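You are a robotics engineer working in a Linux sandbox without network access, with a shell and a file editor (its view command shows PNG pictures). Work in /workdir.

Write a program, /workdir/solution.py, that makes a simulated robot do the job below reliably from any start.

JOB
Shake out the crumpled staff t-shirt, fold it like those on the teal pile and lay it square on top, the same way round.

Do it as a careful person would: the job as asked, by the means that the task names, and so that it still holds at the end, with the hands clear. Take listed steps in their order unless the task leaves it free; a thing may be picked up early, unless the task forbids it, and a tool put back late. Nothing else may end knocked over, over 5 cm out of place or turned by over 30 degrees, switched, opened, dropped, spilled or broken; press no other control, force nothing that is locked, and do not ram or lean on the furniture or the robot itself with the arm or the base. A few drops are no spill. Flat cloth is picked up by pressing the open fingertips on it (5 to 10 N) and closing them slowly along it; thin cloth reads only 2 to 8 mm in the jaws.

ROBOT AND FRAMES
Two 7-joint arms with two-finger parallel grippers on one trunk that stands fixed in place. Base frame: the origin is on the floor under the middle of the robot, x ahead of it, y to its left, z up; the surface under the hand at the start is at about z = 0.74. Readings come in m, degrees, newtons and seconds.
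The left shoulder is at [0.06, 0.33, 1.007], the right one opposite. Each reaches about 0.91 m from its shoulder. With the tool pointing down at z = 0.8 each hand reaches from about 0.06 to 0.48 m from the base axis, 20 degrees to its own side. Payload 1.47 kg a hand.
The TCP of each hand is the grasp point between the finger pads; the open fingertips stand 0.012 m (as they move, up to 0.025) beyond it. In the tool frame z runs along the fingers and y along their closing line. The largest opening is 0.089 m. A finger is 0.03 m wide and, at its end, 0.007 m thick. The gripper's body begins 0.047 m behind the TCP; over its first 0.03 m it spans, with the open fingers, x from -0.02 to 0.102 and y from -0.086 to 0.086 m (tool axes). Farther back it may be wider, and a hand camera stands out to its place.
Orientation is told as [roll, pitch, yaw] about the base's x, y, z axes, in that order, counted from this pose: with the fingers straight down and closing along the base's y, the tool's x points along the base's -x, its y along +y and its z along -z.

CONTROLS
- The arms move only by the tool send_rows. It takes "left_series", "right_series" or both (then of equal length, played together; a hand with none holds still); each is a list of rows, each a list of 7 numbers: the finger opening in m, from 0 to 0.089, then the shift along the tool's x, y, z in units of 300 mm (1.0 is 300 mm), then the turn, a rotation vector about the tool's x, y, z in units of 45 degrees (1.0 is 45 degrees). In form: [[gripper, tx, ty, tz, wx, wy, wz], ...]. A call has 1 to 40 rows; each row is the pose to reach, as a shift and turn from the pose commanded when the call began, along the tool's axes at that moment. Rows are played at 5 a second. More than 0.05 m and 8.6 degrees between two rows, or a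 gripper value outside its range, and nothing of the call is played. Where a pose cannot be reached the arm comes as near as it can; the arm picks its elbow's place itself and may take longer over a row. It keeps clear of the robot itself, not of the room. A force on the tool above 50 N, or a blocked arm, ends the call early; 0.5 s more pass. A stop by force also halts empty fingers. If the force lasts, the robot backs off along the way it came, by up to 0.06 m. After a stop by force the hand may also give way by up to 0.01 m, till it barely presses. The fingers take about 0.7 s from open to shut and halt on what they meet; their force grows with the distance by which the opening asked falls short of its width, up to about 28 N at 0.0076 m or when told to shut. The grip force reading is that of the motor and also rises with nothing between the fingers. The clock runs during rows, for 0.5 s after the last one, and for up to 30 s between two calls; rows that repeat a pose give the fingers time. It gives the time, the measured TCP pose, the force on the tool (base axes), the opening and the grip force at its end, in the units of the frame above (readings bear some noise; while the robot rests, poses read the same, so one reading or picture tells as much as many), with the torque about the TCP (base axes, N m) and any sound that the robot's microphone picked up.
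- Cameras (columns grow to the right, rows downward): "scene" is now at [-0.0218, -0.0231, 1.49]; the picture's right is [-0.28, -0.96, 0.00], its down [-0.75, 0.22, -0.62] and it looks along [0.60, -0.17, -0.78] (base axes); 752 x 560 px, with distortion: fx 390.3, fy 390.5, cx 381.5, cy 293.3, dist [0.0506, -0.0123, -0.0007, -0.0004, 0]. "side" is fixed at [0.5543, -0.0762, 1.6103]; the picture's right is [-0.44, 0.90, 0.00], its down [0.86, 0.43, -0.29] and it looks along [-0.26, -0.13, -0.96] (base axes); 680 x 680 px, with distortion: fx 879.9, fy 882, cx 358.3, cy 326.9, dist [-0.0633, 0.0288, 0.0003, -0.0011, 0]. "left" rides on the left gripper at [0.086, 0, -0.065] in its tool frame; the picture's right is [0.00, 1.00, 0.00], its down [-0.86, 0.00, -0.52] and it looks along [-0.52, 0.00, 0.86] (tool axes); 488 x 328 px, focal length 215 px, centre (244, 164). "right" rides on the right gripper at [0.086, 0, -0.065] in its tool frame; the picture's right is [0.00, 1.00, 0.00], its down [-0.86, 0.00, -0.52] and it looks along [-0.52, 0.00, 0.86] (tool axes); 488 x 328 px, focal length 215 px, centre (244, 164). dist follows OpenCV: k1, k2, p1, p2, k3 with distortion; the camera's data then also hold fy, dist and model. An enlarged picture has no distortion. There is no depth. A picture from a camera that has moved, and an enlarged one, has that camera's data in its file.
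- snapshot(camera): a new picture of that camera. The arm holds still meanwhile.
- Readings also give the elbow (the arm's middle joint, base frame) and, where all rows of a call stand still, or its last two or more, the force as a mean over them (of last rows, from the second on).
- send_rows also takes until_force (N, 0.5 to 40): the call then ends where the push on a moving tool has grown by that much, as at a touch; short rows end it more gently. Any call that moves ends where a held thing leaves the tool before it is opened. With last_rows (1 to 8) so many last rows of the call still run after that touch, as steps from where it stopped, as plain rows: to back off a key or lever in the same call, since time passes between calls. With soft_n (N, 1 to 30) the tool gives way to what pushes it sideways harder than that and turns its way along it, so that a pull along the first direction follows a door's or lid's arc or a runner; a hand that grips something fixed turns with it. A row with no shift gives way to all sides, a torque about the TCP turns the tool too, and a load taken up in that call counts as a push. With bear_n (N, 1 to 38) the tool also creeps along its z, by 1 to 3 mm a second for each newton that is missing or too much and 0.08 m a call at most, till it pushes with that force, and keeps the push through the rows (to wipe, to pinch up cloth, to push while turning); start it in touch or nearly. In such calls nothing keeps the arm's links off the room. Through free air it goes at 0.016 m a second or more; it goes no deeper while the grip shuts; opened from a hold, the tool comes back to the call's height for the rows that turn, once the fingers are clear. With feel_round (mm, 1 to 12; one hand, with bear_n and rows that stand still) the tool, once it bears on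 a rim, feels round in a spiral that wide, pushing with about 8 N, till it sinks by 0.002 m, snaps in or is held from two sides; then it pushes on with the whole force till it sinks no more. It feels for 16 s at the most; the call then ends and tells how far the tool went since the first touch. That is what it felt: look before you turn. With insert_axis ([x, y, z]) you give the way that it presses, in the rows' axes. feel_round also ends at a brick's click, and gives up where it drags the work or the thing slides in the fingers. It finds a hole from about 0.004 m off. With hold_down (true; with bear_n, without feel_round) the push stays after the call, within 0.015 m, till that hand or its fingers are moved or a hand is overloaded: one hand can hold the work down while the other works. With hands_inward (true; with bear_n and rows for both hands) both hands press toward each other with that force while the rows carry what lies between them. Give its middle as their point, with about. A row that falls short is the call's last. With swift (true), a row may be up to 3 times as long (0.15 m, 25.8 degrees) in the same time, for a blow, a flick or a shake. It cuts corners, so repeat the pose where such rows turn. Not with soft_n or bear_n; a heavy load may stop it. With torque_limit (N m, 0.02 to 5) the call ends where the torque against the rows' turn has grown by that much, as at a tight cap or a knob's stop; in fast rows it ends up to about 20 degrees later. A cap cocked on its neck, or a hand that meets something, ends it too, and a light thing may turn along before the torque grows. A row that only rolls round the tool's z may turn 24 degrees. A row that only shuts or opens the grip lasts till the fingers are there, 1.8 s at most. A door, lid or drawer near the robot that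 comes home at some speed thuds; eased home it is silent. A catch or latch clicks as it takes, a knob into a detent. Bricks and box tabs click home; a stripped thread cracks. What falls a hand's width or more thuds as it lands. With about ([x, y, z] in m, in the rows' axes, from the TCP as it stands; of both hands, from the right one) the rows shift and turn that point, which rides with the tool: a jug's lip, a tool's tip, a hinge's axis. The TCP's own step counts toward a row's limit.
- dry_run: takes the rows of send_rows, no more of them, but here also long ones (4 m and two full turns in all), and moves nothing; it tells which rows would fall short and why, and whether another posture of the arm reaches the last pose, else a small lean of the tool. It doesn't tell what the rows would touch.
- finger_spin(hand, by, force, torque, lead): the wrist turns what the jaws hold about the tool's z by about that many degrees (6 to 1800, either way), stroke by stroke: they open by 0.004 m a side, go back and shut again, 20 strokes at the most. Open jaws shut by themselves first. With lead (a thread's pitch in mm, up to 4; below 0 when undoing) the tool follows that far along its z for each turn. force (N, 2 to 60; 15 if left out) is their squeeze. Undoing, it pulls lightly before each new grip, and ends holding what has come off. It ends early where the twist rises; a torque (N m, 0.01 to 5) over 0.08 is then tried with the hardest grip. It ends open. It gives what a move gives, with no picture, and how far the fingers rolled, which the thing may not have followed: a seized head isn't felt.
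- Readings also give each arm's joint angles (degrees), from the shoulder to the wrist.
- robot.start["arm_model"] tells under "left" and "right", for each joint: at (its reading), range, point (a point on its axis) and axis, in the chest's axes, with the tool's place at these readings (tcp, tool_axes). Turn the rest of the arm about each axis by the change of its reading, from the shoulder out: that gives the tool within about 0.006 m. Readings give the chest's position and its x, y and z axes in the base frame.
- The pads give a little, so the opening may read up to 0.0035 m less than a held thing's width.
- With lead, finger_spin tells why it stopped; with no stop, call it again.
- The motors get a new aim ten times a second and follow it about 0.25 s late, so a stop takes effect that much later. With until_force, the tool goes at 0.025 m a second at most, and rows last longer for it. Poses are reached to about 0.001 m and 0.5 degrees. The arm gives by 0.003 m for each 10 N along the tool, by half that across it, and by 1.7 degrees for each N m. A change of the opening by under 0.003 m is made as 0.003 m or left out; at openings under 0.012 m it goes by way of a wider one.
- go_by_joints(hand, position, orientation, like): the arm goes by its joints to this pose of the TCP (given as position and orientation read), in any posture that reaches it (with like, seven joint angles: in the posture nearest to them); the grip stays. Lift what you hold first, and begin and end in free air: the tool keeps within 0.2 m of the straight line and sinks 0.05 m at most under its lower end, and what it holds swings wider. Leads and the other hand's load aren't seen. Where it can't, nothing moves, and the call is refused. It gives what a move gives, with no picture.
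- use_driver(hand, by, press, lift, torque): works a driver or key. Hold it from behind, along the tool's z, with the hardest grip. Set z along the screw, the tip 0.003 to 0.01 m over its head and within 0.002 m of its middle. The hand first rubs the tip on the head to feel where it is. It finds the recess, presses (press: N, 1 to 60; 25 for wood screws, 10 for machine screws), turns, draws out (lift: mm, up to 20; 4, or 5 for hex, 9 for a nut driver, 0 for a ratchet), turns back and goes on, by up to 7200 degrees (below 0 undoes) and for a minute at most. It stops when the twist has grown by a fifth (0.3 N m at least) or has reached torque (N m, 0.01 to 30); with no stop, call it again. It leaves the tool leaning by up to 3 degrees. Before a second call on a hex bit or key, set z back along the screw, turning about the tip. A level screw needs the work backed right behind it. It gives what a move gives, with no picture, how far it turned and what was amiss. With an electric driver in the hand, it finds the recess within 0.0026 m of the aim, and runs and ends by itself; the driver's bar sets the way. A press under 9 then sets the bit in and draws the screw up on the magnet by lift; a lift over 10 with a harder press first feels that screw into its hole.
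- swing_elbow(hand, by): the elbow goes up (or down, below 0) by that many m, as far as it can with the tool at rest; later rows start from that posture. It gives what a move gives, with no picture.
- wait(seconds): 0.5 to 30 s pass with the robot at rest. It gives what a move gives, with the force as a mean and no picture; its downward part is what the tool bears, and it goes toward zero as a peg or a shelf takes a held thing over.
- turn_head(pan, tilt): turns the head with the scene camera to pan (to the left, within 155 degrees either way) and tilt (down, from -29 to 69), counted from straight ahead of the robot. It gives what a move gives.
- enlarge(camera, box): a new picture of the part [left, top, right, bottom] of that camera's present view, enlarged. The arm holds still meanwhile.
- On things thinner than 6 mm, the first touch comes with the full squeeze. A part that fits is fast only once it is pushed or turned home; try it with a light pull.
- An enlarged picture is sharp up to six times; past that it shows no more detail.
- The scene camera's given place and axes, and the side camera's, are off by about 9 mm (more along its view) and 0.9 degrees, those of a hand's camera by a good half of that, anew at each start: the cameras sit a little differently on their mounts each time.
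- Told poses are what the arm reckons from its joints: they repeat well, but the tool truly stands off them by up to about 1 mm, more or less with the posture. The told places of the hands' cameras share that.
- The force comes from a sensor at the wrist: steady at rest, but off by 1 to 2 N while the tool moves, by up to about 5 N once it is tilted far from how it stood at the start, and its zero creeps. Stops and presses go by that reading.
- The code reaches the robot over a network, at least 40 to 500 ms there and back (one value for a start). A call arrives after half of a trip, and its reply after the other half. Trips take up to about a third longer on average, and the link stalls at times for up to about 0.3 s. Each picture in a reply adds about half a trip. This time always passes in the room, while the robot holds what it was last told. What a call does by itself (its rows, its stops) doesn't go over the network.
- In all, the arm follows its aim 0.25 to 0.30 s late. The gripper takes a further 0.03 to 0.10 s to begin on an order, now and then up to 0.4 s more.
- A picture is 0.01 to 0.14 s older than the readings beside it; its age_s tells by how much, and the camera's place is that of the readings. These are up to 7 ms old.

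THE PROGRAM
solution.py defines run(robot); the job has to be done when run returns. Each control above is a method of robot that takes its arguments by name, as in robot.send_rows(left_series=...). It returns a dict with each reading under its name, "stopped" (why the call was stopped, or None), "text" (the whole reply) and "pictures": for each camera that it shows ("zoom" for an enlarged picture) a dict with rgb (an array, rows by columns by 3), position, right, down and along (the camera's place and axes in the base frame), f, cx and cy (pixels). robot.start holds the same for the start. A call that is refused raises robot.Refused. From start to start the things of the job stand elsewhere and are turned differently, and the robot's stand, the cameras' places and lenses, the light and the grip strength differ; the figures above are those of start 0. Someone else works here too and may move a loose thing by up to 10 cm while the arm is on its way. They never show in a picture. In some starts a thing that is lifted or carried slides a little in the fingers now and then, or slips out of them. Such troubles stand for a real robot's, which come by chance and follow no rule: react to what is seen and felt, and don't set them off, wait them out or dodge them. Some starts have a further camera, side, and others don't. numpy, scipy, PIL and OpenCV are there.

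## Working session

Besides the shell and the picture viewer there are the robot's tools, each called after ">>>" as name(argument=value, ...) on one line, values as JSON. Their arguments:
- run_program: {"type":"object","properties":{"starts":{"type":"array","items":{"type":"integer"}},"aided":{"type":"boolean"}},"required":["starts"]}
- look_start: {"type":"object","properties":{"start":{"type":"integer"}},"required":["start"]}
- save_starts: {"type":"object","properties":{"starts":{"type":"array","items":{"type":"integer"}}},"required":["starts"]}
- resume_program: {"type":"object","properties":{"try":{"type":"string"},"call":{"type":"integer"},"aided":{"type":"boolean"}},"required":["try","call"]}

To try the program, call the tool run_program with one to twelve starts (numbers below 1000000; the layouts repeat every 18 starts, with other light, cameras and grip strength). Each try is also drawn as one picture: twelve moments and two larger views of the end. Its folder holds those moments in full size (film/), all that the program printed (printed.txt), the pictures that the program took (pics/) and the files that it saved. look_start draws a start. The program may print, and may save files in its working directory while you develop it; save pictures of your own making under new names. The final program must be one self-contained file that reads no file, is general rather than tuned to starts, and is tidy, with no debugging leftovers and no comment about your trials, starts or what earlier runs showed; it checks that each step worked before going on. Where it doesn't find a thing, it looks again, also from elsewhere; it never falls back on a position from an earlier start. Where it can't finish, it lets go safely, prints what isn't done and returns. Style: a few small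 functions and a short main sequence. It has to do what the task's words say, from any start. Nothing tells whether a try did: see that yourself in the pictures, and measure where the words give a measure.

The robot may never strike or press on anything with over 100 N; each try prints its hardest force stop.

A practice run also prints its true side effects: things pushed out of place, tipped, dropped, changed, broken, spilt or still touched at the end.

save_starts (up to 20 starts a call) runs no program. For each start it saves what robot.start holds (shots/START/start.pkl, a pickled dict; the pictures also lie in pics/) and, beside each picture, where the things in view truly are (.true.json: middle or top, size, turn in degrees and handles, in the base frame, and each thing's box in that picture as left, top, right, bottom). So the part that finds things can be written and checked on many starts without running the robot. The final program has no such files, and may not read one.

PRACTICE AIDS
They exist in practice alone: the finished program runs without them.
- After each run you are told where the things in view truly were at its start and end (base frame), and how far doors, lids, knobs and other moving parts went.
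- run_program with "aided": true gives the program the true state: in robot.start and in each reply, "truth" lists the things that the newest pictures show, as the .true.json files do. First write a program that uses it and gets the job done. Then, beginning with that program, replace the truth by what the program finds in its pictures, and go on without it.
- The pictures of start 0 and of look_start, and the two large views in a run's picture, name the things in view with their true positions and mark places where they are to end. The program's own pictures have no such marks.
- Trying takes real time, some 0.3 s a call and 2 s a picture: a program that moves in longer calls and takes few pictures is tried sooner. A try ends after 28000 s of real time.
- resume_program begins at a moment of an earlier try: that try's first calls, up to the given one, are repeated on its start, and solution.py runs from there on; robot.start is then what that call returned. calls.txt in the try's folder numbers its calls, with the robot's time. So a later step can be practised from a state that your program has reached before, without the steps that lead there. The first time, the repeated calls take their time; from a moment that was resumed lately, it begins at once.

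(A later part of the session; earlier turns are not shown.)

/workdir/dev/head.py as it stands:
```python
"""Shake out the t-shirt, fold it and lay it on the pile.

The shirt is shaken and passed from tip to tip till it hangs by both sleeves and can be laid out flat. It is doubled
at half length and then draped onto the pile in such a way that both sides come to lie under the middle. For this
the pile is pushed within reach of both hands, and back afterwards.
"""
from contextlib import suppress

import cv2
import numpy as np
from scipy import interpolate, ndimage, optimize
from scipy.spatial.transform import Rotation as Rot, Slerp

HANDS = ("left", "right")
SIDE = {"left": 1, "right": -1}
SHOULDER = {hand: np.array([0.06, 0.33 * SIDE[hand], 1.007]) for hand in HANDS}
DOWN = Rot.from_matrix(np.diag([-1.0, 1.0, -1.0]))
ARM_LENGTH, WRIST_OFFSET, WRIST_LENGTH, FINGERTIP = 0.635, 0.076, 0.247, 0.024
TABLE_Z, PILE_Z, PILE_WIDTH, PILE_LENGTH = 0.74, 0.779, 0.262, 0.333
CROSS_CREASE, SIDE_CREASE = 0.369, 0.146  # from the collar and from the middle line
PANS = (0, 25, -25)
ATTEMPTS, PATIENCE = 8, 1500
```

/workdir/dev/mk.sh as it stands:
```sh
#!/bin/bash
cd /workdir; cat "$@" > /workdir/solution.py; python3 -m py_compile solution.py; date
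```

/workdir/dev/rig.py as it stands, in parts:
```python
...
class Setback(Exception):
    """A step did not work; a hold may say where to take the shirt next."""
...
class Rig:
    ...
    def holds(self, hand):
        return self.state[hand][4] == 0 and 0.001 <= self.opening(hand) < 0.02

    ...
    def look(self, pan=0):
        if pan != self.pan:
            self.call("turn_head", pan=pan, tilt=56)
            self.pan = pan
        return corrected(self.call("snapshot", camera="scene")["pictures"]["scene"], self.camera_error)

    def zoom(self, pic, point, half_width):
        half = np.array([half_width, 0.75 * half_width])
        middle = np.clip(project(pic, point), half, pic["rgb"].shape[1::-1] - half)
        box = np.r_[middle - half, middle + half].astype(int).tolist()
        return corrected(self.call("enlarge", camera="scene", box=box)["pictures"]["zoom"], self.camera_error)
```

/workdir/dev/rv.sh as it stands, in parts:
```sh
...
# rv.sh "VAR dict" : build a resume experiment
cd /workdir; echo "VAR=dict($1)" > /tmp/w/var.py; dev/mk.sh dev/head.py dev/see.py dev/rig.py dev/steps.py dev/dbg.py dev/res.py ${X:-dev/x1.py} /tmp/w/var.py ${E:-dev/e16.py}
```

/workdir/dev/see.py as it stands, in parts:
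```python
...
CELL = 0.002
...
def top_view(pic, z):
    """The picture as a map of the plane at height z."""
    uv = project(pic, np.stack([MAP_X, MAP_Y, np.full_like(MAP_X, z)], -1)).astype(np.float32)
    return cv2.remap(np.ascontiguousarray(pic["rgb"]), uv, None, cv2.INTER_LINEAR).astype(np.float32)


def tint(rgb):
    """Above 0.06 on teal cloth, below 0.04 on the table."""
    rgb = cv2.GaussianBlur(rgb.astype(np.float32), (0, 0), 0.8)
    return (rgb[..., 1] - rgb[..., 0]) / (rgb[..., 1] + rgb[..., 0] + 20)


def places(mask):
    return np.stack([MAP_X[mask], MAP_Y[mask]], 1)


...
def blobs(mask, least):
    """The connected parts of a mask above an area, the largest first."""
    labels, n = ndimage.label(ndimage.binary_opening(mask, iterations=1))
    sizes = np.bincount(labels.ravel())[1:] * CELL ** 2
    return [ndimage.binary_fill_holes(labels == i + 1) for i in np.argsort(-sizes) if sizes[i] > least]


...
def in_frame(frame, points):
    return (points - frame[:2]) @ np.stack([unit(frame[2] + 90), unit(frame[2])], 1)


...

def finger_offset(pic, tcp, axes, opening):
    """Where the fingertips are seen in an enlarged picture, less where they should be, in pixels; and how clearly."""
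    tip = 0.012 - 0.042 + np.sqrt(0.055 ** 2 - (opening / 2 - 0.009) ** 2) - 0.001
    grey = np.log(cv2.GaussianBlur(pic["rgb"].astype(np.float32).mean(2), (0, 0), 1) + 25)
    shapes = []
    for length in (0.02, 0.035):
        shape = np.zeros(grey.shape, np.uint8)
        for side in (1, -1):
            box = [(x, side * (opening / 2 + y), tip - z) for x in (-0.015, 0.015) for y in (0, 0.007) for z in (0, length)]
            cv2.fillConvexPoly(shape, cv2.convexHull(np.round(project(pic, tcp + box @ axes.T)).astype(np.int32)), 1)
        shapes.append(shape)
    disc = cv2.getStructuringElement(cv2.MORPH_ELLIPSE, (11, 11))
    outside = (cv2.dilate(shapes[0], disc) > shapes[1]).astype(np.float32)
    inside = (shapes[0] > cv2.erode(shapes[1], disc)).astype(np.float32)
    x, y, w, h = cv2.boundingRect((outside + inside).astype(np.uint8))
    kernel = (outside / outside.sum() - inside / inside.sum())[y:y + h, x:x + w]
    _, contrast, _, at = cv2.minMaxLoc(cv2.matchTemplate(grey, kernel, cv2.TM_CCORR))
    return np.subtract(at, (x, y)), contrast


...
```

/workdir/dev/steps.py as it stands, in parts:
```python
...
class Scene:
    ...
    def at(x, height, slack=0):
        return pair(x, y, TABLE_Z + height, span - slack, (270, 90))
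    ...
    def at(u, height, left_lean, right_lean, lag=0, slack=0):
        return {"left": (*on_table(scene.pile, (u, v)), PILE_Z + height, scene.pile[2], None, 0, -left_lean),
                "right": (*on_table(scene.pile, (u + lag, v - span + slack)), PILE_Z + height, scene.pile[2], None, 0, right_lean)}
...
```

```bash
cd /workdir; cat dev/steps.py
```

```text
# ---------------------------------------------------------------- the table
def calibrate(rig):
    """Find how the head camera sits on its mount by looking at the fingertips."""
    pic = rig.look()
    sightings = []
    for x, y in ((0.34, 0.2), (0.58, 0.2)):
        rig.move({hand: [(x, y * side, 0.93, 180 + 25 * side, 0.089)] for hand, side in SIDE.items()})
        for hand in HANDS:
            tcp, axes = rig.pose(hand)
            zoom = rig.zoom(pic, rig.tip(hand), 60)
            offset, contrast = finger_offset(zoom, tcp, axes.as_matrix(), rig.opening(hand))
            if contrast > 0.15:
                sightings.append((zoom, rig.tip(hand), project(zoom, rig.tip(hand)) + offset))
    error = camera_error(sightings)
    if abs(error).max() < 0.06:
        rig.camera_error = error
    rig.park()


class Scene:
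    """The table's edges and the pile; home is where the pile belongs while it is pushed aside."""

    def __init__(self, rig):
        self.home = None
        for pic in map(rig.look, PANS):
            found = blobs(tint(top_view(pic, PILE_Z)) > 0.06, 0.01)[:2]
            if len(found) == 2:
                break
        else:
            raise Setback("the shirt and the pile are not both in view")
        pile, heap = sorted((places(mask).mean(0) for mask in found), key=lambda middle: middle[1])
        self.pile, _ = pile_top(pic, np.r_[pile, 180])
        self.near, self.far, self.left = table_edges(pic, heap)

    @property
    def right(self):
        """Where the free part of the table ends at the pile."""
        return self.pile[1] + PILE_WIDTH / 2 + 0.01

    @property
    def work(self):
        """A place for the pile that both hands reach."""
        return np.array([np.clip(self.pile[0], 0.45, 0.56), np.interp(self.pile[0], [0.41, 0.61], [-0.18, -0.25])])

    def roomy(self, points):
        """Which points on the table leave room for a hand beside the pile and the wall."""
        x, y = points.T
        return (x > self.near) & (x < self.far - 0.04) & (y > self.right + 0.045 * (x < self.pile[0] + 0.22)) & (y < self.left)

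    def find_pile(self, pic):
        """Follow the pile if it shows plainly; tells whether it does."""
        frame, length = pile_top(pic, self.pile)
        plain = -0.08 < length - PILE_LENGTH < 0.015 and abs(frame[2] - self.pile[2]) < 15
        if plain:
            self.pile = frame
        return plain

    def shirt(self, rig, z=TABLE_Z + 0.004):
        """A top view, and in it the shirt on the free part of the table."""
        for pic in map(rig.look, PANS):
            if rig.pan == 0:
                self.find_pile(pic)
            view = top_view(pic, z)
            free = ((MAP_Y > self.right + 0.005) | (MAP_X > self.pile[0] + 0.26)) & (MAP_Y < self.left + 0.1)
            for mask in blobs((tint(view) > 0.06) & free, 0.005):
                if MAP_Y[mask].max() > self.right + 0.08:
                    return view, mask
        raise Setback("the shirt is not in view")


# ---------------------------------------------------------------- taking hold
def pair(x, y, z, span, yaws=(180, 180), lean=0):
    """Waypoints for both hands, a span apart across the table."""
    return {hand: (x, y + SIDE[hand] * span / 2, z, yaw, None, lean, 0) for hand, yaw in zip(HANDS, yaws)}


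def together(rig, *pairs, **options):
    return rig.move({hand: [both[hand] for both in pairs] for hand in HANDS}, **options)


def let_go(rig, hands=HANDS, opening=0.06):
    rig.grip({hand: [opening] for hand in hands})
    rig.park(hands)


def pinch(rig, spots, z=TABLE_Z + 0.012, run_up=0):
    """Press the open fingers on the cloth and close them; a spot is (point, yaw, opening, lean to x, lean to y)."""
    ahead = max(0.36 - min(spot[0][0] for spot in spots.values()), -run_up)
    rig.move({hand: [(min(x + ahead, 0.7), y, z + 0.12, *rest)] for hand, ((x, y), *rest) in spots.items()})
    rig.untwist(spots)
    rig.move({hand: [(x - run_up, y, z + 0.04), (None, None, z)] + [(), (x, y)] * bool(run_up)
              for hand, ((x, y), *_) in spots.items()}, step=0.02 if run_up else 0.046)
    rig.grip({hand: spot[2] * np.array([1, 1, 1, 1, 0.66, 0.33, 0]) for hand, spot in spots.items()}, bear_n=7)


def grasp(rig, find_spots, **how):
    """Pinch where a fresh look says; after a miss or a thin hold, let go, look again and pinch farther in."""
    for deeper in (0, 0.008, 0.02):
        spots = find_spots(deeper)
        with suppress(Setback):
            pinch(rig, spots, **how)
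            if min(map(rig.opening, spots)) > 0.002:
                return
        let_go(rig, list(spots))
    raise Setback("the fingers get no hold on the shirt")


def pointed(radius, *shunned):
    """Rates the points of the cloth by how far they stick out from where a disc fits in."""
    def rate(mask):
        out = ndimage.distance_transform_edt(ndimage.distance_transform_edt(mask) * CELL <= radius)[mask] * CELL - radius
        return out - sum(np.linalg.norm(places(mask) - point, axis=1) < 0.22 for point in shunned)
    return rate


def farthest(*weighted):
    """Rates the points of the cloth by their distances from some (weight, point) pairs."""
    return lambda mask: sum(weight * np.linalg.norm(places(mask) - point[:2], axis=1) for weight, point in weighted)


# A hold tells for each hand that is to take the shirt how to rate the points of the cloth.
ANY_TIP = {"left": pointed(0.04)}
BOTH_SLEEVES = {hand: farthest((1, np.array([0, -10 * side]))) for hand, side in SIDE.items()}
LEFT_SLEEVE, OTHER_SLEEVE = ({"left": BOTH_SLEEVES[hand]} for hand in HANDS)


def tip_spot(scene, hand, mask, rate, depth):
    """Where and how to pinch just inside the best tip within reach. A tool that has to lean closes across its lean."""
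    points = places(mask)
    roomy = scene.roomy(points)
    tip = points[np.argmax(rate(mask) - 10 * ~roomy - 5 * (np.linalg.norm(points - SHOULDER[hand][:2], axis=1) > 0.9))]
    inward = heading((points - tip)[roomy & (np.linalg.norm(points - tip, axis=1) < 0.05)].sum(0))
    point = tip + depth * unit(inward)
    off_wall = np.interp(scene.far - point[0], [0.07, 0.17], [45, 0])
    turn = 0 if off_wall else bearing(hand, point)
    if not off_wall and lean_for(hand, np.r_[point, TABLE_Z])[0].magnitude() < 0.03:
        turn += (inward + 90 - turn) % 180 - 90
    return point, 180 + turn, 0.05 if hand == "left" else 0.038, off_wall, 0


def take(rig, scene, hold):
    def find_spots(deeper):
        _, mask = scene.shirt(rig)
        return {hand: tip_spot(scene, hand, mask, rate, 0.02 + deeper) for hand, rate in hold.items()}
    grasp(rig, find_spots)


# ---------------------------------------------------------------- shaking out
def draw_out(rig, scene):
    """Hang the shirt from the left hand, shake it, lay it out as a rope and take its other end."""
    high = np.array([max(scene.near + 0.15, 0.42), scene.right + 0.17, 1.53])
    while lean_for("left", high)[1] > -0.01 and high[1] < SHOULDER["left"][1]:
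        high[1] += 0.01
    x, y, z = high
    rig.move({"left": [(None, None, max(rig.state["left"][2], 0.95)), (x, y + 0.2, 1.3, 180, None, 0, 0), high]})
    rig.move({"left": [(x, y + 0.02, z - 0.07), high] * 2}, step=0.08, swift=True, hold=3)
    rig.move({"left": [(x, y + 0.1, z - 0.07), (x, y + 0.68, 0.9)]})
    take(rig, scene, {"right": farthest((1, rig.tip("left")))})


def shake_out(rig, scene):
    """Stretch the shirt between the hands, shake it, draw it away onto the table and let go; gives where they held it."""
    x, z = max(scene.near + 0.18, 0.42), TABLE_Z + 0.6
    y = min(np.clip(0.2, scene.right + 0.35, scene.right + 0.43), scene.left - 0.27)
    span = min(rig.span() - 0.02, 0.7)
    together(rig, {hand: (None, None, 0.9) for hand in HANDS}, pair(x, y, z, span))
    together(rig, pair(x, y, z, 0.82), until_force=3.5)
    span = rig.span() - 0.015
    together(rig, *[pair(x + dx, y, z + dx / 2, span - 0.02) for dx in (0.06, -0.06, 0.06, -0.06, 0)], step=0.14, swift=True)
    end = max(scene.near + 0.45, 0.8)
    start = max(end - 0.58, 0.26)
    together(rig, pair(start, y, z, span), hold=4)
    together(rig, pair(start + 0.14, y, TABLE_Z + 0.47, span), pair(end - 0.04, y, TABLE_Z + 0.06, span, lean=30),
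             pair(end, y, TABLE_Z + 0.018, span, lean=30))
    held = {hand: rig.tip(hand)[:2] for hand in HANDS}
    let_go(rig)
    return held


def next_hold(view, mask, held):
    """A hold that leads on to one by both sleeves with the shirt's front up.

    Laid by a sleeve and the opposite hem corner, the shirt shows its other sleeve as a tip with a notch beside it,
    and the print tells which sleeve is which. A tip on a straight edge is a hem corner, far from the sleeves.
    """
    free_tip = pointed(0.07, *held.values())
    if free_tip(mask).max() < 0.012:
        return ANY_TIP
    tip = places(mask)[np.argmax(free_tip(mask))]
    at_hem, at_top = sorted(HANDS, key=lambda hand: np.linalg.norm(tip - held[hand]))
    if np.linalg.norm(tip - held[at_top]) < 0.56:
        return {"left": free_tip}
    if sample(signed_distance(mask), np.linspace(tip, held[at_hem], 20)[2:-4]).max() < 0.03:
        return {"left": farthest((1, held[at_hem]), (0.45, held[at_top]))}
    held_sleeve = farthest((1, held[at_hem]), (-0.5, held[at_top]))
    if print_cells(view, mask)[0].sum() < 30:
        return {at_top: held_sleeve, at_hem: free_tip}
    return {"left": free_tip if at_top == "left" else held_sleeve}


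def spread(rig, scene, hold):
    """Shake the shirt out, changing holds till it was held by both sleeves and lies flat."""
    while rig.reading["clock"] < PATIENCE:
        if not rig.holds("left"):
            take(rig, scene, hold)
        if not rig.holds("right"):
            draw_out(rig, scene)
        held = shake_out(rig, scene)
        view, mask = scene.shirt(rig)
        _, gap, seam = body_frame(mask)
        if gap < 0.008 and seam > 0.367:
            return
        if gap < 0.012 and seam > 0.33:
            hold = LEFT_SLEEVE if hold is BOTH_SLEEVES else BOTH_SLEEVES
        else:
            hold = next_hold(view, mask, held)
    raise Setback("the shirt does not come to lie flat")


# ---------------------------------------------------------------- folding
def fold_in_half(rig, scene):
    """Lift the shirt by its side seams at half length and lay it down doubled, the collar far and on top."""
    def find_spots(deeper):
        _, mask = scene.shirt(rig)
        frame, gap, _ = body_frame(mask)
        if gap > 0.01:
            raise Setback("the shirt no longer lies flat")
        middle, ways = on_table(frame, (0, CROSS_CREASE)), {hand: frame[2] - 90 * side for hand, side in SIDE.items()}
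        return {hand: (middle + (min(run_of(mask, middle, way), 0.245) - 0.02 - deeper) * unit(way), 2 * frame[2] - way,
                       0.04 + deeper / 2, 0, 0) for hand, way in ways.items()}
    grasp(rig, find_spots, z=TABLE_Z + 0.007, run_up=0.03)
    span, fold, y = rig.span() + 0.004, max(scene.near + 0.015, 0.26), min(scene.work[1] + 0.44, scene.left - 0.25)
    start = min(fold + 0.52, 0.855, scene.far - 0.11)

    def at(x, height, slack=0):
        return pair(x, y, TABLE_Z + height, span - slack, (270, 90))
    together(rig, {hand: (None, None, TABLE_Z + 0.1) for hand in HANDS}, at(0.62, 0.45))
    together(rig, *[at(0.62 + dx, 0.45 + dx / 2, 0.01) for dx in (0.04, -0.04, 0)], step=0.1, swift=True, hold=3)
    together(rig, at(start - 0.03, 0.41), at(start, 0.39), step=[0.035, 0.015], hold=6)
    together(rig, at(start - 0.18, 0.277), at(fold + 0.06, 0.055), at(fold + 0.012, 0.015), step=[0.095, 0.046, 0.03], swift=True)
    let_go(rig, opening=0.04)


def doubled_shirt(rig, scene):
    """The doubled shirt and its frame, with the origin on the print, if it lies front up, flat and even."""
    view, mask = scene.shirt(rig, TABLE_Z + 0.006)
    frame = print_frame(view, mask)
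    if frame is None:
        front_up = print_cells(view, mask)[0].sum() > 30
        raise Setback("the doubled shirt does not show its front", BOTH_SLEEVES if front_up else OTHER_SLEEVE)
    fold, facing = side_of(mask, frame[:2], 180, 0.15)
    collar = np.array([run_of(mask, on_table(frame, (u, 0)), facing + 180) for u in (-0.076, 0.076)])
    if abs(collar - 0.188).max() > 0.02 or abs(fold - 0.18) > 0.018 or abs(frame[2] - facing) > 6:
        raise Setback("the doubled shirt does not lie flat and even", BOTH_SLEEVES)
    return mask, np.r_[frame[:2], facing]


def take_side_line(rig, scene):
    """Pinch both layers at two points of the line along which the right side is to be folded under; gives its near end."""
    for deeper in (0, 0.004, 0.008):
        mask, frame = doubled_shirt(rig, scene)
        to_fold = run_of(mask, on_table(frame, (SIDE_CREASE, 0)), frame[2])
        line = np.r_[on_table(frame, (SIDE_CREASE, to_fold)), frame[2] - 180]
        points = {"left": on_table(line, (0, 0.011 + deeper)), "right": on_table(line, (0, 0.265 - deeper))}
        thin = HANDS
        with suppress(Setback):
            for openings in ({"left": 0.05, "right": 0.06}, {"left": 0.055, "right": 0.07}, {"left": 0.06, "right": 0.08}):
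                pinch(rig, {hand: (points[hand], frame[2], openings[hand], 0, 0) for hand in thin}, TABLE_Z + 0.016)
                thin = [hand for hand in HANDS if rig.opening(hand) < 0.003]
                if not thin:
                    return line
                rig.grip({hand: [0.05] for hand in thin})
        let_go(rig)
    raise Setback("the fingers get no hold on the doubled shirt")


def fold_sides(rig, scene):
    """Hang the doubled shirt from that line and drape it to and fro on the pile, so that both sides lie under the middle."""
    line = take_side_line(rig, scene)
    inset, reach = (in_frame(line, rig.tip(hand)[:2])[1] for hand in HANDS)
    v, span = PILE_LENGTH / 2 - inset + 0.007, reach - inset + 0.002

    def at(u, height, left_lean, right_lean, lag=0, slack=0):
        return {"left": (*on_table(scene.pile, (u, v)), PILE_Z + height, scene.pile[2], None, 0, -left_lean),
                "right": (*on_table(scene.pile, (u + lag, v - span + slack)), PILE_Z + height, scene.pile[2], None, 0, right_lean)}
    u = in_frame(scene.pile, line[:2])[0]
    rig.move({hand: [(None, None, TABLE_Z + 0.06)] for hand in HANDS}, step=0.025)
    together(rig, at(u - 0.08, 0.25, 15, 30), at(u, 0.52, 30, 30))
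    together(rig, *[at(u + du, 0.52 - du / 2, 30, 30, slack=0.008) for du in (0.04, -0.04, 0.04, -0.04)], at(u, 0.52, 30, 30),
             step=0.1, swift=True, hold=3)
    together(rig, at(0.085, 0.5, 55, 60), step=0.035, hold=3)
    together(rig, at(0.03, 0.395, 45, 48), at(-0.265, 0.26, 20, 30, lag=0.044), at(-0.1, 0.235, 22, 30, lag=0.022),
             at(0.072, 0.07, 22, 33), at(0.122, 0.02, 20, 33), step=0.025)
    rig.grip({hand: [0.03] for hand in HANDS})
    rig.move({hand: [(None, None, PILE_Z + 0.1), (None, scene.pile[1] + 0.08 + 0.2 * SIDE[hand], 1.0)] for hand in HANDS})
    rig.park()


def check_fold(rig, scene):
    """See that the shirt lies on the pile front up, within its edges and with the print in its place."""
    pic = rig.zoom(rig.look(), [*scene.pile[:2], PILE_Z], 115)
    found = blobs(tint(top_view(pic, PILE_Z + 0.016)) > 0.06, 0.01)
    frame = print_frame(top_view(pic, PILE_Z + 0.021), found[0]) if found else None
    if frame is None:
        raise Setback("the shirt's front does not show on the pile")
    if (abs(in_frame(scene.pile, places(found[0]))) > (0.158, 0.21)).any():
        raise Setback("the shirt sticks out over the pile")
    if abs(in_frame(scene.pile, frame[:2]) - (-0.002, -0.016)).max() > 0.022:
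        raise Setback("the shirt does not lie square on the pile")


# ---------------------------------------------------------------- the pile
def slide_pile(rig, scene, goal):
    """Push the pile sideways with the right hand's open fingers."""
    way = goal - scene.pile[:2]
    side = np.sign(way[1])
    way[0] = np.clip(way[0], -0.15 * abs(way[1]), 0.15 * abs(way[1]))
    step = way / abs(way[1])
    touch = scene.pile[:2] + (0.012, 0) - (PILE_WIDTH / 2 + 0.025) * step

    def at(point, height=0):
        aside = lean_aside("right", point)
        return *point, TABLE_Z - 0.007 + 0.0003 * abs(aside) + height, 180 - 90 * side, 0.089, 0, aside
    rig.move({"right": [at(touch - 0.03 * step, 0.16)]})
    rig.untwist(["right"])
    rig.move({"right": [at(touch - 0.03 * step, 0.075)]})
    if not rig.move({"right": [at(touch - 0.03 * step)]}, until_force=10):
        rig.move({"right": [at(touch + share * way) for share in (0.3, 0.6, 1)]}, step=0.025)
        rig.move({"right": [at(touch + way - 0.02 * step, height) for height in (0.003, 0.16)]})
        scene.pile[:2] += way
    rig.park(["right"])


def fetch_pile(rig, scene):
    """Bring the pile beside the doubled shirt, where both hands reach it."""
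    scene.home = scene.pile[:2].copy()
    for _ in range(3):
        if abs(scene.pile[1] - scene.work[1]) > 0.02:
            slide_pile(rig, scene, scene.work)
        if scene.find_pile(rig.look()) and abs(scene.pile[1] - scene.work[1]) < 0.03:
            return
    raise Setback("the pile does not come beside the shirt")


def return_pile(rig, scene):
    """Push the fetched pile back to where it stood."""
    for _ in range(3):
        try:
            if abs(scene.pile[1] - scene.home[1]) > 0.02:
                slide_pile(rig, scene, scene.home)
        except Setback:
            rig.park(["right"])
        for mask in blobs(tint(top_view(rig.look(), TABLE_Z)) > 0.06, 0.03):
            middle = places(mask).mean(0)
            if np.linalg.norm(middle - scene.pile[:2]) < 0.2:
                scene.pile[1] = middle[1] + side_of(mask, middle, 90, 0.08)[0] - PILE_WIDTH / 2
        if abs(scene.pile[1] - scene.home[1]) < 0.03:
            scene.home = None
            return
    raise Setback("the pile is not back in its place")


# ---------------------------------------------------------------- after a setback
def put_down(rig, scene):
    """Lift the held shirt clear and lay it on the free part of the table; gives a hold on the end that hung lowest."""
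    hand, other = HANDS if rig.holds("left") else HANDS[::-1]
    let_go(rig, [other])
    x, y = max(scene.near + 0.13, 0.38), min(scene.right + 0.28, 0.2)
    rig.move({hand: [(None, None, max(rig.state[hand][2], 1.0)), (x, y, 1.45, 180, None, 0, 0)]})
    rig.move({hand: [(x + 0.03, y, 1.38), (x, y, 1.45)] * 2}, step=0.08, swift=True, hold=3)
    rig.move({hand: [(min(x + 0.35, 0.73), y, TABLE_Z + 0.08)]})
    held = rig.tip(hand)
    let_go(rig, [hand])
    return {"left": farthest((1, held))}


def take_off_pile(rig, scene):
    """Pinch the shirt where it lies on the pile, if possible by its collar."""
    hand = "left" if scene.pile[1] > -0.3 else "right"
    for point in on_table(scene.pile, [(0, -0.168), (-0.1, -0.12), (0, 0), (-0.08, 0.1), (0.08, 0.1)]):
        if np.linalg.norm(point - SHOULDER[hand][:2]) < 0.8:
            with suppress(Setback):
                return pinch(rig, {hand: (point, 180 + bearing(hand, point), 0.05, 0, 0)}, PILE_Z + 0.035)
            let_go(rig, [hand])
    raise Lost("the shirt is neither on the table nor on the pile")


def clear_up(rig, scene, hold):
    """Get the pile into its place and the shirt beside it or into the left hand; gives the hold to go on with."""
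    if rig.holds("left") and scene.home is None:
        let_go(rig, ["right"])
        return hold
    if not any(map(rig.holds, HANDS)):
        let_go(rig)
        try:
            scene.shirt(rig)
        except Setback:
            take_off_pile(rig, scene)
        else:
            if scene.home is None:
                return hold
            take(rig, scene, LEFT_SLEEVE)
    hold = put_down(rig, scene)
    if scene.home is not None:
        scene.find_pile(rig.look())
        return_pile(rig, scene)
    return hold


# ---------------------------------------------------------------- the job
def fold_onto_pile(rig, scene, hold):
    spread(rig, scene, hold)
    fold_in_half(rig, scene)
    doubled_shirt(rig, scene)
    fetch_pile(rig, scene)
    fold_sides(rig, scene)
    check_fold(rig, scene)


def keep_trying(rig, scene):
    """Fold the shirt onto the pile, beginning anew after a setback; gives what is still wrong, if anything."""
    fault = None
    for _ in range(ATTEMPTS):
        try:
            return fold_onto_pile(rig, scene, clear_up(rig, scene, fault.hold or ANY_TIP) if fault else ANY_TIP)
        except Lost as reason:
            return reason
        except Setback as reason:
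            fault = reason
        if rig.reading["clock"] > PATIENCE:
            break
    return fault


def wind_up(rig, scene):
    """Lay down what is still held, draw the hands clear and put the pile back."""
    if any(map(rig.holds, HANDS)):
        with suppress(Setback):
            put_down(rig, scene)
    let_go(rig)
    if scene.home is not None:
        return_pile(rig, scene)


def run(robot):
    rig, faults = Rig(robot), []
    try:
        rig.home()
        calibrate(rig)
        scene = Scene(rig)
        faults.append(keep_trying(rig, scene))
        wind_up(rig, scene)
    except Setback as reason:
        faults.append(reason)
        with suppress(Setback):
            let_go(rig)
    print("; ".join(f"Not done: {fault}" for fault in faults if fault) or "The shirt lies folded on the pile.")
```

```bash
cd /workdir; cat dev/dbg.py dev/e18.py; cat /tmp/w/wr.py
```

```text
# ---- development logging
import time, pickle, traceback, sys
LOG=open('log.txt','w')
def log(*a): print(*[np.round(x,3).tolist() if isinstance(x,(np.ndarray,float)) else x for x in a],file=LOG,flush=True)
_call=Rig.call; _T=[time.time(),0]
LIMIT=[1e9]
class TimeUp(Exception): pass
def stack():
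    f=sys._getframe(); o=[]
    while f: o.append(f.f_code.co_name); f=f.f_back
    return o
def _dcall(s,name,**kw):
    if name=='snapshot' and s.reading['clock']>LIMIT[0]:
        LIMIT[0]=1e9; raise TimeUp()
    r=_call(s,name,**kw); _T[1]+=1; q=s.reading
    log(_T[1],name,q.get('clock'),'r%.0f'%(time.time()-_T[0]),*[f"| {h[0]} {np.round(s.tip(h),3).tolist()} F{q[h+'_force']} o{q[h+'_opening']}" for h in HANDS],(r.get('stopped') or '')[:90],'J',[int(x) for h in HANDS for x in q[h+'_joint angles'][:3]]); _T[0]=time.time()
    for l in r['text'].split('\n'):
        if 'short' in l or 'reach' in l or 'thud' in l: log('   !!',l,q['left_joint angles'],q['right_joint angles'])
    if name=='snapshot' and r.get('truth'):
        for S in r['truth']:
            if 'staff' in S['name']: log('   TRUE',S['own_corners'],S['neck'],S['lies_open'],S['top_z'],'C',S['corners'],S['centre'])
            else: log('   OTHER',S['name'],S['centre'],S.get('yaw'))
    return r
Rig.call=_dcall
def keep(tag,pic):
    log('KEEP',tag); d=dict(pic); d['rgb']=cv2.imencode('.png',np.ascontiguousarray(pic['rgb']))[1]; pickle.dump(d,open(f'k{_T[1]:03d}_{tag}.pkl','wb')); return pic
TAGS=[('take','take'),('fold_in_half','flat'),('take_side_line','pushed'),('doubled_shirt','half'),('check_fold','done'),('return_pile','end'),('spread','lay'),('clear_up','exc'),('__init__','scene')]
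_look,_zoom=Rig.look,Rig.zoom
def _dlook(s,pan=0):
    pic=_look(s,pan); st=stack()
    for fn,tag in TAGS:
        if fn in st: return keep(tag,pic)
    return pic
def _dzoom(s,*a):
    pic=_zoom(s,*a); return keep('dz',pic) if 'check_fold' in stack() else pic
Rig.look,Rig.zoom=_dlook,_dzoom
def after(name,f,owner=None):
    old=getattr(owner,name) if owner else globals()[name]
    def new(*a,**k):
        r=old(*a,**k); f(r,*a); return r
    setattr(owner,name,new) if owner else globals().__setitem__(name,new)
_si=Setback.__init__
def _dsi(s,reason,hold=None): log('SETBACK' if 'pinch' not in stack() else 'missed',reason); _si(s,reason,hold)
Setback.__init__=_dsi
SC=[]
after('__init__',lambda r,s,g:(SC.append(s),log('scene',s.pile,[0,0],s.near,s.far,s.left)),Scene)
after('find_pile',lambda r,s,p:log('pile' if r else 'nopile',s.pile),Scene)
after('camera_error',lambda r,s:log('camera',r,len(s)))
after('body_frame',lambda r,m:log('hem',*r))
after('shake_out',lambda r,*a:log('span',float(np.linalg.norm(r['left']-r['right']))))
after('next_hold',lambda r,*a:log('next','ANY' if r is ANY_TIP else {h:f.__qualname__.split('.')[0] for h,f in r.items()}))
after('pinch',lambda r,g,spots,*a:log('grips',*[g.opening(h)*1000 for h in spots]))
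def _pf(r,view,mask):
    if r is None: return log('print none',int(print_cells(view,mask)[0].sum()))
    if 'check_fold' in stack():
        u,v=in_frame(SC[0].pile,places(mask)).T; return log('flaw',in_frame(SC[0].pile,r[:2]),r[2]-SC[0].pile[2],np.array([u.min(),u.max(),-v.max(),-v.min()]))
    fold,facing=side_of(mask,r[:2],180,0.15); log('print',fold,np.array([run_of(mask,on_table(r,(u,0)),facing+180) for u in (-0.076,0.076)]),r[2]-facing)
after('print_frame',_pf)
after('check_fold',lambda *a:log('GOOD'))
HEAPS={(0.521, -0.181): 0, (0.449, 0.064): 1, (0.503, -0.037): 2, (0.511, -0.049): 3, (0.467, 0.002): 4, (0.495, 0.028): 5, (0.416, 0.263): 6, (0.506, -0.197): 7, (0.634, -0.169): 8, (0.536, -0.155): 9, (0.464, 0.168): 10, (0.472, -0.066): 11, (0.654, -0.165): 12, (0.557, -0.032): 13, (0.562, -0.162): 14, (0.597, -0.154): 15, (0.493, 0.122): 16, (0.632, -0.175): 17}
def layout(robot):
    c=[x for x in robot.start['truth'] if 'staff' in x['name']][0]['centre'][:2]
    return min(HEAPS.items(),key=lambda kv:np.hypot(*np.subtract(kv[0],c)))[1]
DROP=[]
_play=Rig.play
def _dplay(s,paths,**o):
    if DROP and o.get('swift') and DROP[0] in stack():
        hands=DROP[1]; DROP.clear(); log('DROP',hands)
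        s.call('send_rows',**{h+'_series':[[w,0,0,0,0,0,0] for w in (0.04,0.04,0.04,0)] for h in hands})
    return _play(s,paths,**o)
Rig.play=_dplay
_run=run; RIG=[]
after('__init__',lambda r,g,robot:RIG.append(g),Rig)
def run(robot):
    RIG.clear(); SC.clear(); setup(robot)
    try:
        _run(robot); g=RIG[0]; LIMIT[0]=1e9; log('END'); keep('ez',g.zoom(g.look(),[*SC[0].pile[:2],PILE_Z],115))
    except Exception as e:
        log(traceback.format_exc()); print('EXC',repr(e)[:150]); keep('exc',RIG[0].look())
def setup(robot):
    k=layout(robot); LIMIT[0]=640
    D={0:('shake_out',HANDS),1:('shake_out',HANDS),6:('shake_out',HANDS),12:('shake_out',HANDS),
       2:('draw_out',['left']),8:('draw_out',['left']),10:('draw_out',['left']),
       3:('shake_out',['left']),17:('shake_out',['left']),
       5:('fold_in_half',['left']),13:('fold_sides',['right']),4:('fold_sides',HANDS)}
    DROP[:]=D.get(k,()); log(k,DROP)
exec(open('/workdir/dev/lib.py').read())
for d in sorted(glob.glob('/workdir/runs/02[23]_*')+glob.glob('/workdir/runs/018_*')):
  L=open(d+'/log.txt').read()
  for f,m in zip(sorted(glob.glob(d+'/k???_dz.pkl')),re.finditer('KEEP done',L)):
    pic=kload(f); fr=np.array(eval(re.findall(r'^pile (\[.*?\])',L[:m.start()],re.M)[-1]))
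    v=top_view(pic,0.795); mask=blobs(tint(v)>0.06,0.01)[0]
    g=v[...,1]; out=[]
    uv=in_frame(fr,np.stack([MAP_X,MAP_Y],-1)); 
    for lim in (0.14,0.155):
        inner=ndimage.binary_erosion(mask,iterations=2)&(abs(uv[...,0])<0.135)&(uv[...,1]<lim)
        r=g[inner]/np.median(g[inner]); out.append([round((r<t).sum()*CELL**2*1e4,1) for t in (0.5,0.6,0.7)])
    print(d[-12:],np.array(out).tolist())
```

```bash
cd /workdir; cp dev/steps.py dev/steps23.py; python3 - <<'E'
s=open('dev/steps.py').read()
def rep(a,b):
    global s
    assert s.count(a)==1,a
    s=s.replace(a,b)
rep('''    """See that the shirt lies on the pile front up, within its edges and with the print in its place."""
    pic = rig.zoom(rig.look(), [*scene.pile[:2], PILE_Z], 115)
    found = blobs(tint(top_view(pic, PILE_Z + 0.016)) > 0.06, 0.01)
''','''    """See that the shirt lies on the pile front up, within its edges, smooth and with the print in its place."""
    pic = rig.zoom(rig.look(), [*scene.pile[:2], PILE_Z], 115)
    view = top_view(pic, PILE_Z + 0.016)
    found = blobs(tint(view) > 0.06, 0.01)
''')
rep('''        raise Setback("the shirt does not lie square on the pile")
''','''        raise Setback("the shirt does not lie square on the pile")
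    if crease_area(view, found[0], scene.pile) > 0.00025:
        raise Setback("the shirt lies bunched on the pile")
''')
rep('''at(-0.265, 0.26, 20, 30, lag=0.044), at(-0.1, 0.235, 22, 30, lag=0.022),
             at(0.072, 0.07, 22, 33), at(0.122, 0.02, 20, 33), step=0.025)''','''at(-0.265, 0.26, 20, 30, lag=0.032), at(-0.1, 0.235, 22, 30, lag=0.013),
             at(0.072, 0.07, 22, 33, lag=-0.007), at(0.122, 0.02, 20, 33, lag=-0.007), step=0.025)''')
rep('''        if gap < 0.012 and seam > 0.33:
''','''        if gap < 0.0115 and seam > 0.23 or gap < 0.013 and seam > 0.33:
''')
rep("end = max(scene.near + 0.45, 0.8)","end = np.clip(scene.near + 0.475, 0.8, 0.865)")
rep("axis=1) > 0.9))]","axis=1) > 0.86))]")
rep('''    while rig.reading["clock"] < PATIENCE:
        if not rig.holds("left"):''','''    for _ in range(ATTEMPTS):
        if not rig.holds("left"):''')
open('dev/steps.py','w').write(s)
s=open('dev/see.py').read()
rep('''def finger_offset(''','''def crease_area(view, mask, pile):
    """The area of deep shadow on the pile's top, the fold at its near end apart."""
    inner = ndimage.binary_erosion(mask, iterations=2)
    u, v = in_frame(pile, places(inner)).T
    green = view[..., 1][inner][(abs(u) < 0.135) & (v < 0.14)]
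    return (green < 0.6 * np.median(green)).sum() * CELL ** 2


def finger_offset(''')
open('dev/see.py','w').write(s)
s=open('dev/head.py').read()
rep("ATTEMPTS, PATIENCE = 8, 1500","ATTEMPTS, PATIENCE = 8, 1200")
open('dev/head.py','w').write(s)
E
printf 'after("crease_area",lambda r,*a:log("crease",r*1e4))\ndef setup(robot): LIMIT[0]=640\n' > dev/e19.py
dev/mk.sh dev/head.py dev/see.py dev/rig.py dev/steps.py; cat /tmp/w/t.py; cd /tmp/w && time python3 t.py "[1,6,8,12,15,17]" f; grep -h "^scene" /workdir/runs/023*/log.txt
```

```text
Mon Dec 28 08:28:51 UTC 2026
exec(open('/workdir/dev/fake2.py').read())
S.PILE.update({14:(.525,-.574),15:(.575,-.574)})
mode=sys.argv[2] if len(sys.argv)>2 else ''
for k in eval(sys.argv[1]):
    r=fake.Fake(k); px,py=S.PILE[k]; chk=Check(); old=watch(chk); S.Rig.wall=px+0.465
    S.calibrate=lambda g: g.park()
    def init(s,rig):
        s.pile=np.array([px-0.015,py,180.]); s.near,s.far,s.left=px-0.23,px+0.47,py+1.024
        s.home=None; global SC; SC=s
    S.Scene.__init__=init
    S.Scene.find_pile=lambda s,p: True
    xe=px-0.235; yc=py+0.572; end=max(xe+0.45,0.8)
    def rect(fr,w,l): return S.on_table(np.array(fr),[(-w,-l),(w,-l),(w,l),(-w,l)])
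    def seq():
        while 1:
            yield rect([xe+0.25,py+0.48,0],0.12,0.12); yield rect([xe+0.2,yc,0],0.3,0.06)
            d=np.array([(end+.07,yc+.38),(end+.07,yc-.38),(end-.2,yc-.15),(end-.2,yc-.24),(end-.36,yc-.24),(end-.33,yc+.1)]); yield d; yield d
            sh=S.on_table(np.array([end+0.19,yc,180]),S.EDGE); sh[:,0]=np.minimum(sh[:,0],end+0.02); yield sh; yield sh
            for _ in range(2): yield rect([max(xe+0.015,0.26)+0.17,min(-0.2+0.44,SC.left-0.25),180],0.24,0.17)
            yield None
    it=seq()
    def shirt(s,rig,z=0):
        p=next(it)
        if p is None: raise S.Setback('not in view')
        m=paint(p); return np.where(m[...,None],[20,120,110],[200,150,100]).astype(np.float32),m
    def hf(rig,sc):
        m=sc.shirt(rig)[1]; return m,np.r_[S.places(m).mean(0),180]
    n=[0]
    def cf(g,s):
        n[0]+=1
        if mode and n[0]==1: raise S.Setback('forced')
    S.doubled_shirt=hf; S.check_fold=cf; S.blobs_=getattr(S,'blobs_',S.blobs); S.blobs=lambda m,l: []
    S.Scene.shirt=shirt
    S.run(r); S.Rig.play=old; print(k,r.r['clock'],{a:round(float(v),3) for a,v in chk.w.items() if v<0.01 and a[0]!='base'})
The shirt lies folded on the pile.
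1 353.6 {}
The shirt lies folded on the pile.
6 344.2 {}
The shirt lies folded on the pile.
8 359.8 {('arms', 'take_side_line'): 0.004, ('arms', 'fold_sides'): 0.004}
The shirt lies folded on the pile.
12 359.8 {('arms', 'take_side_line'): -0.018, ('arms', 'fold_sides'): -0.018}
The shirt lies folded on the pile.
15 359.8 {('arms', 'take_side_line'): 0.004, ('arms', 'fold_sides'): 0.004}
The shirt lies folded on the pile.
17 359.8 {('arms', 'take_side_line'): 0.004, ('arms', 'fold_sides'): 0.004}
scene [0.461, -0.572, 178.993] [0, 0] 0.25 0.952 0.451
scene [0.412, -0.427, 179.105] [0, 0] 0.196 0.896 0.601
scene [0.458, -0.526, 180.0] [0, 0] 0.245 0.943 0.5
scene [0.46, -0.477, 179.217] [0, 0] 0.248 0.95 0.55
scene [0.41, -0.427, 180.0] [0, 0] 0.195 0.893 0.601
scene [0.411, -0.432, 180.0] [0, 0] 0.193 0.891 0.6
scene [0.408, -0.232, 179.888] [0, 0] 0.195 0.891 0.794
scene [0.557, -0.574, 180.112] [0, 0] 0.347 1.045 0.45
scene [0.417, -0.326, 180.0] [0, 0] 0.201 0.901 0.699
scene [0.605, -0.628, 180.0] [0, 0] 0.396 1.094 0.401
scene [0.505, -0.474, 180.0] [0, 0] 0.294 0.994 0.553
scene [0.553, -0.572, 180.0] [0, 0] 0.346 1.042 0.452
real	0m54.929s
user	0m53.851s
sys	0m0.490s
```

```bash
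cd /workdir; dev/mk.sh dev/head.py dev/see.py dev/rig.py dev/steps.py dev/dbg.py dev/e19.py
```

```text
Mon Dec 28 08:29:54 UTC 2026
```

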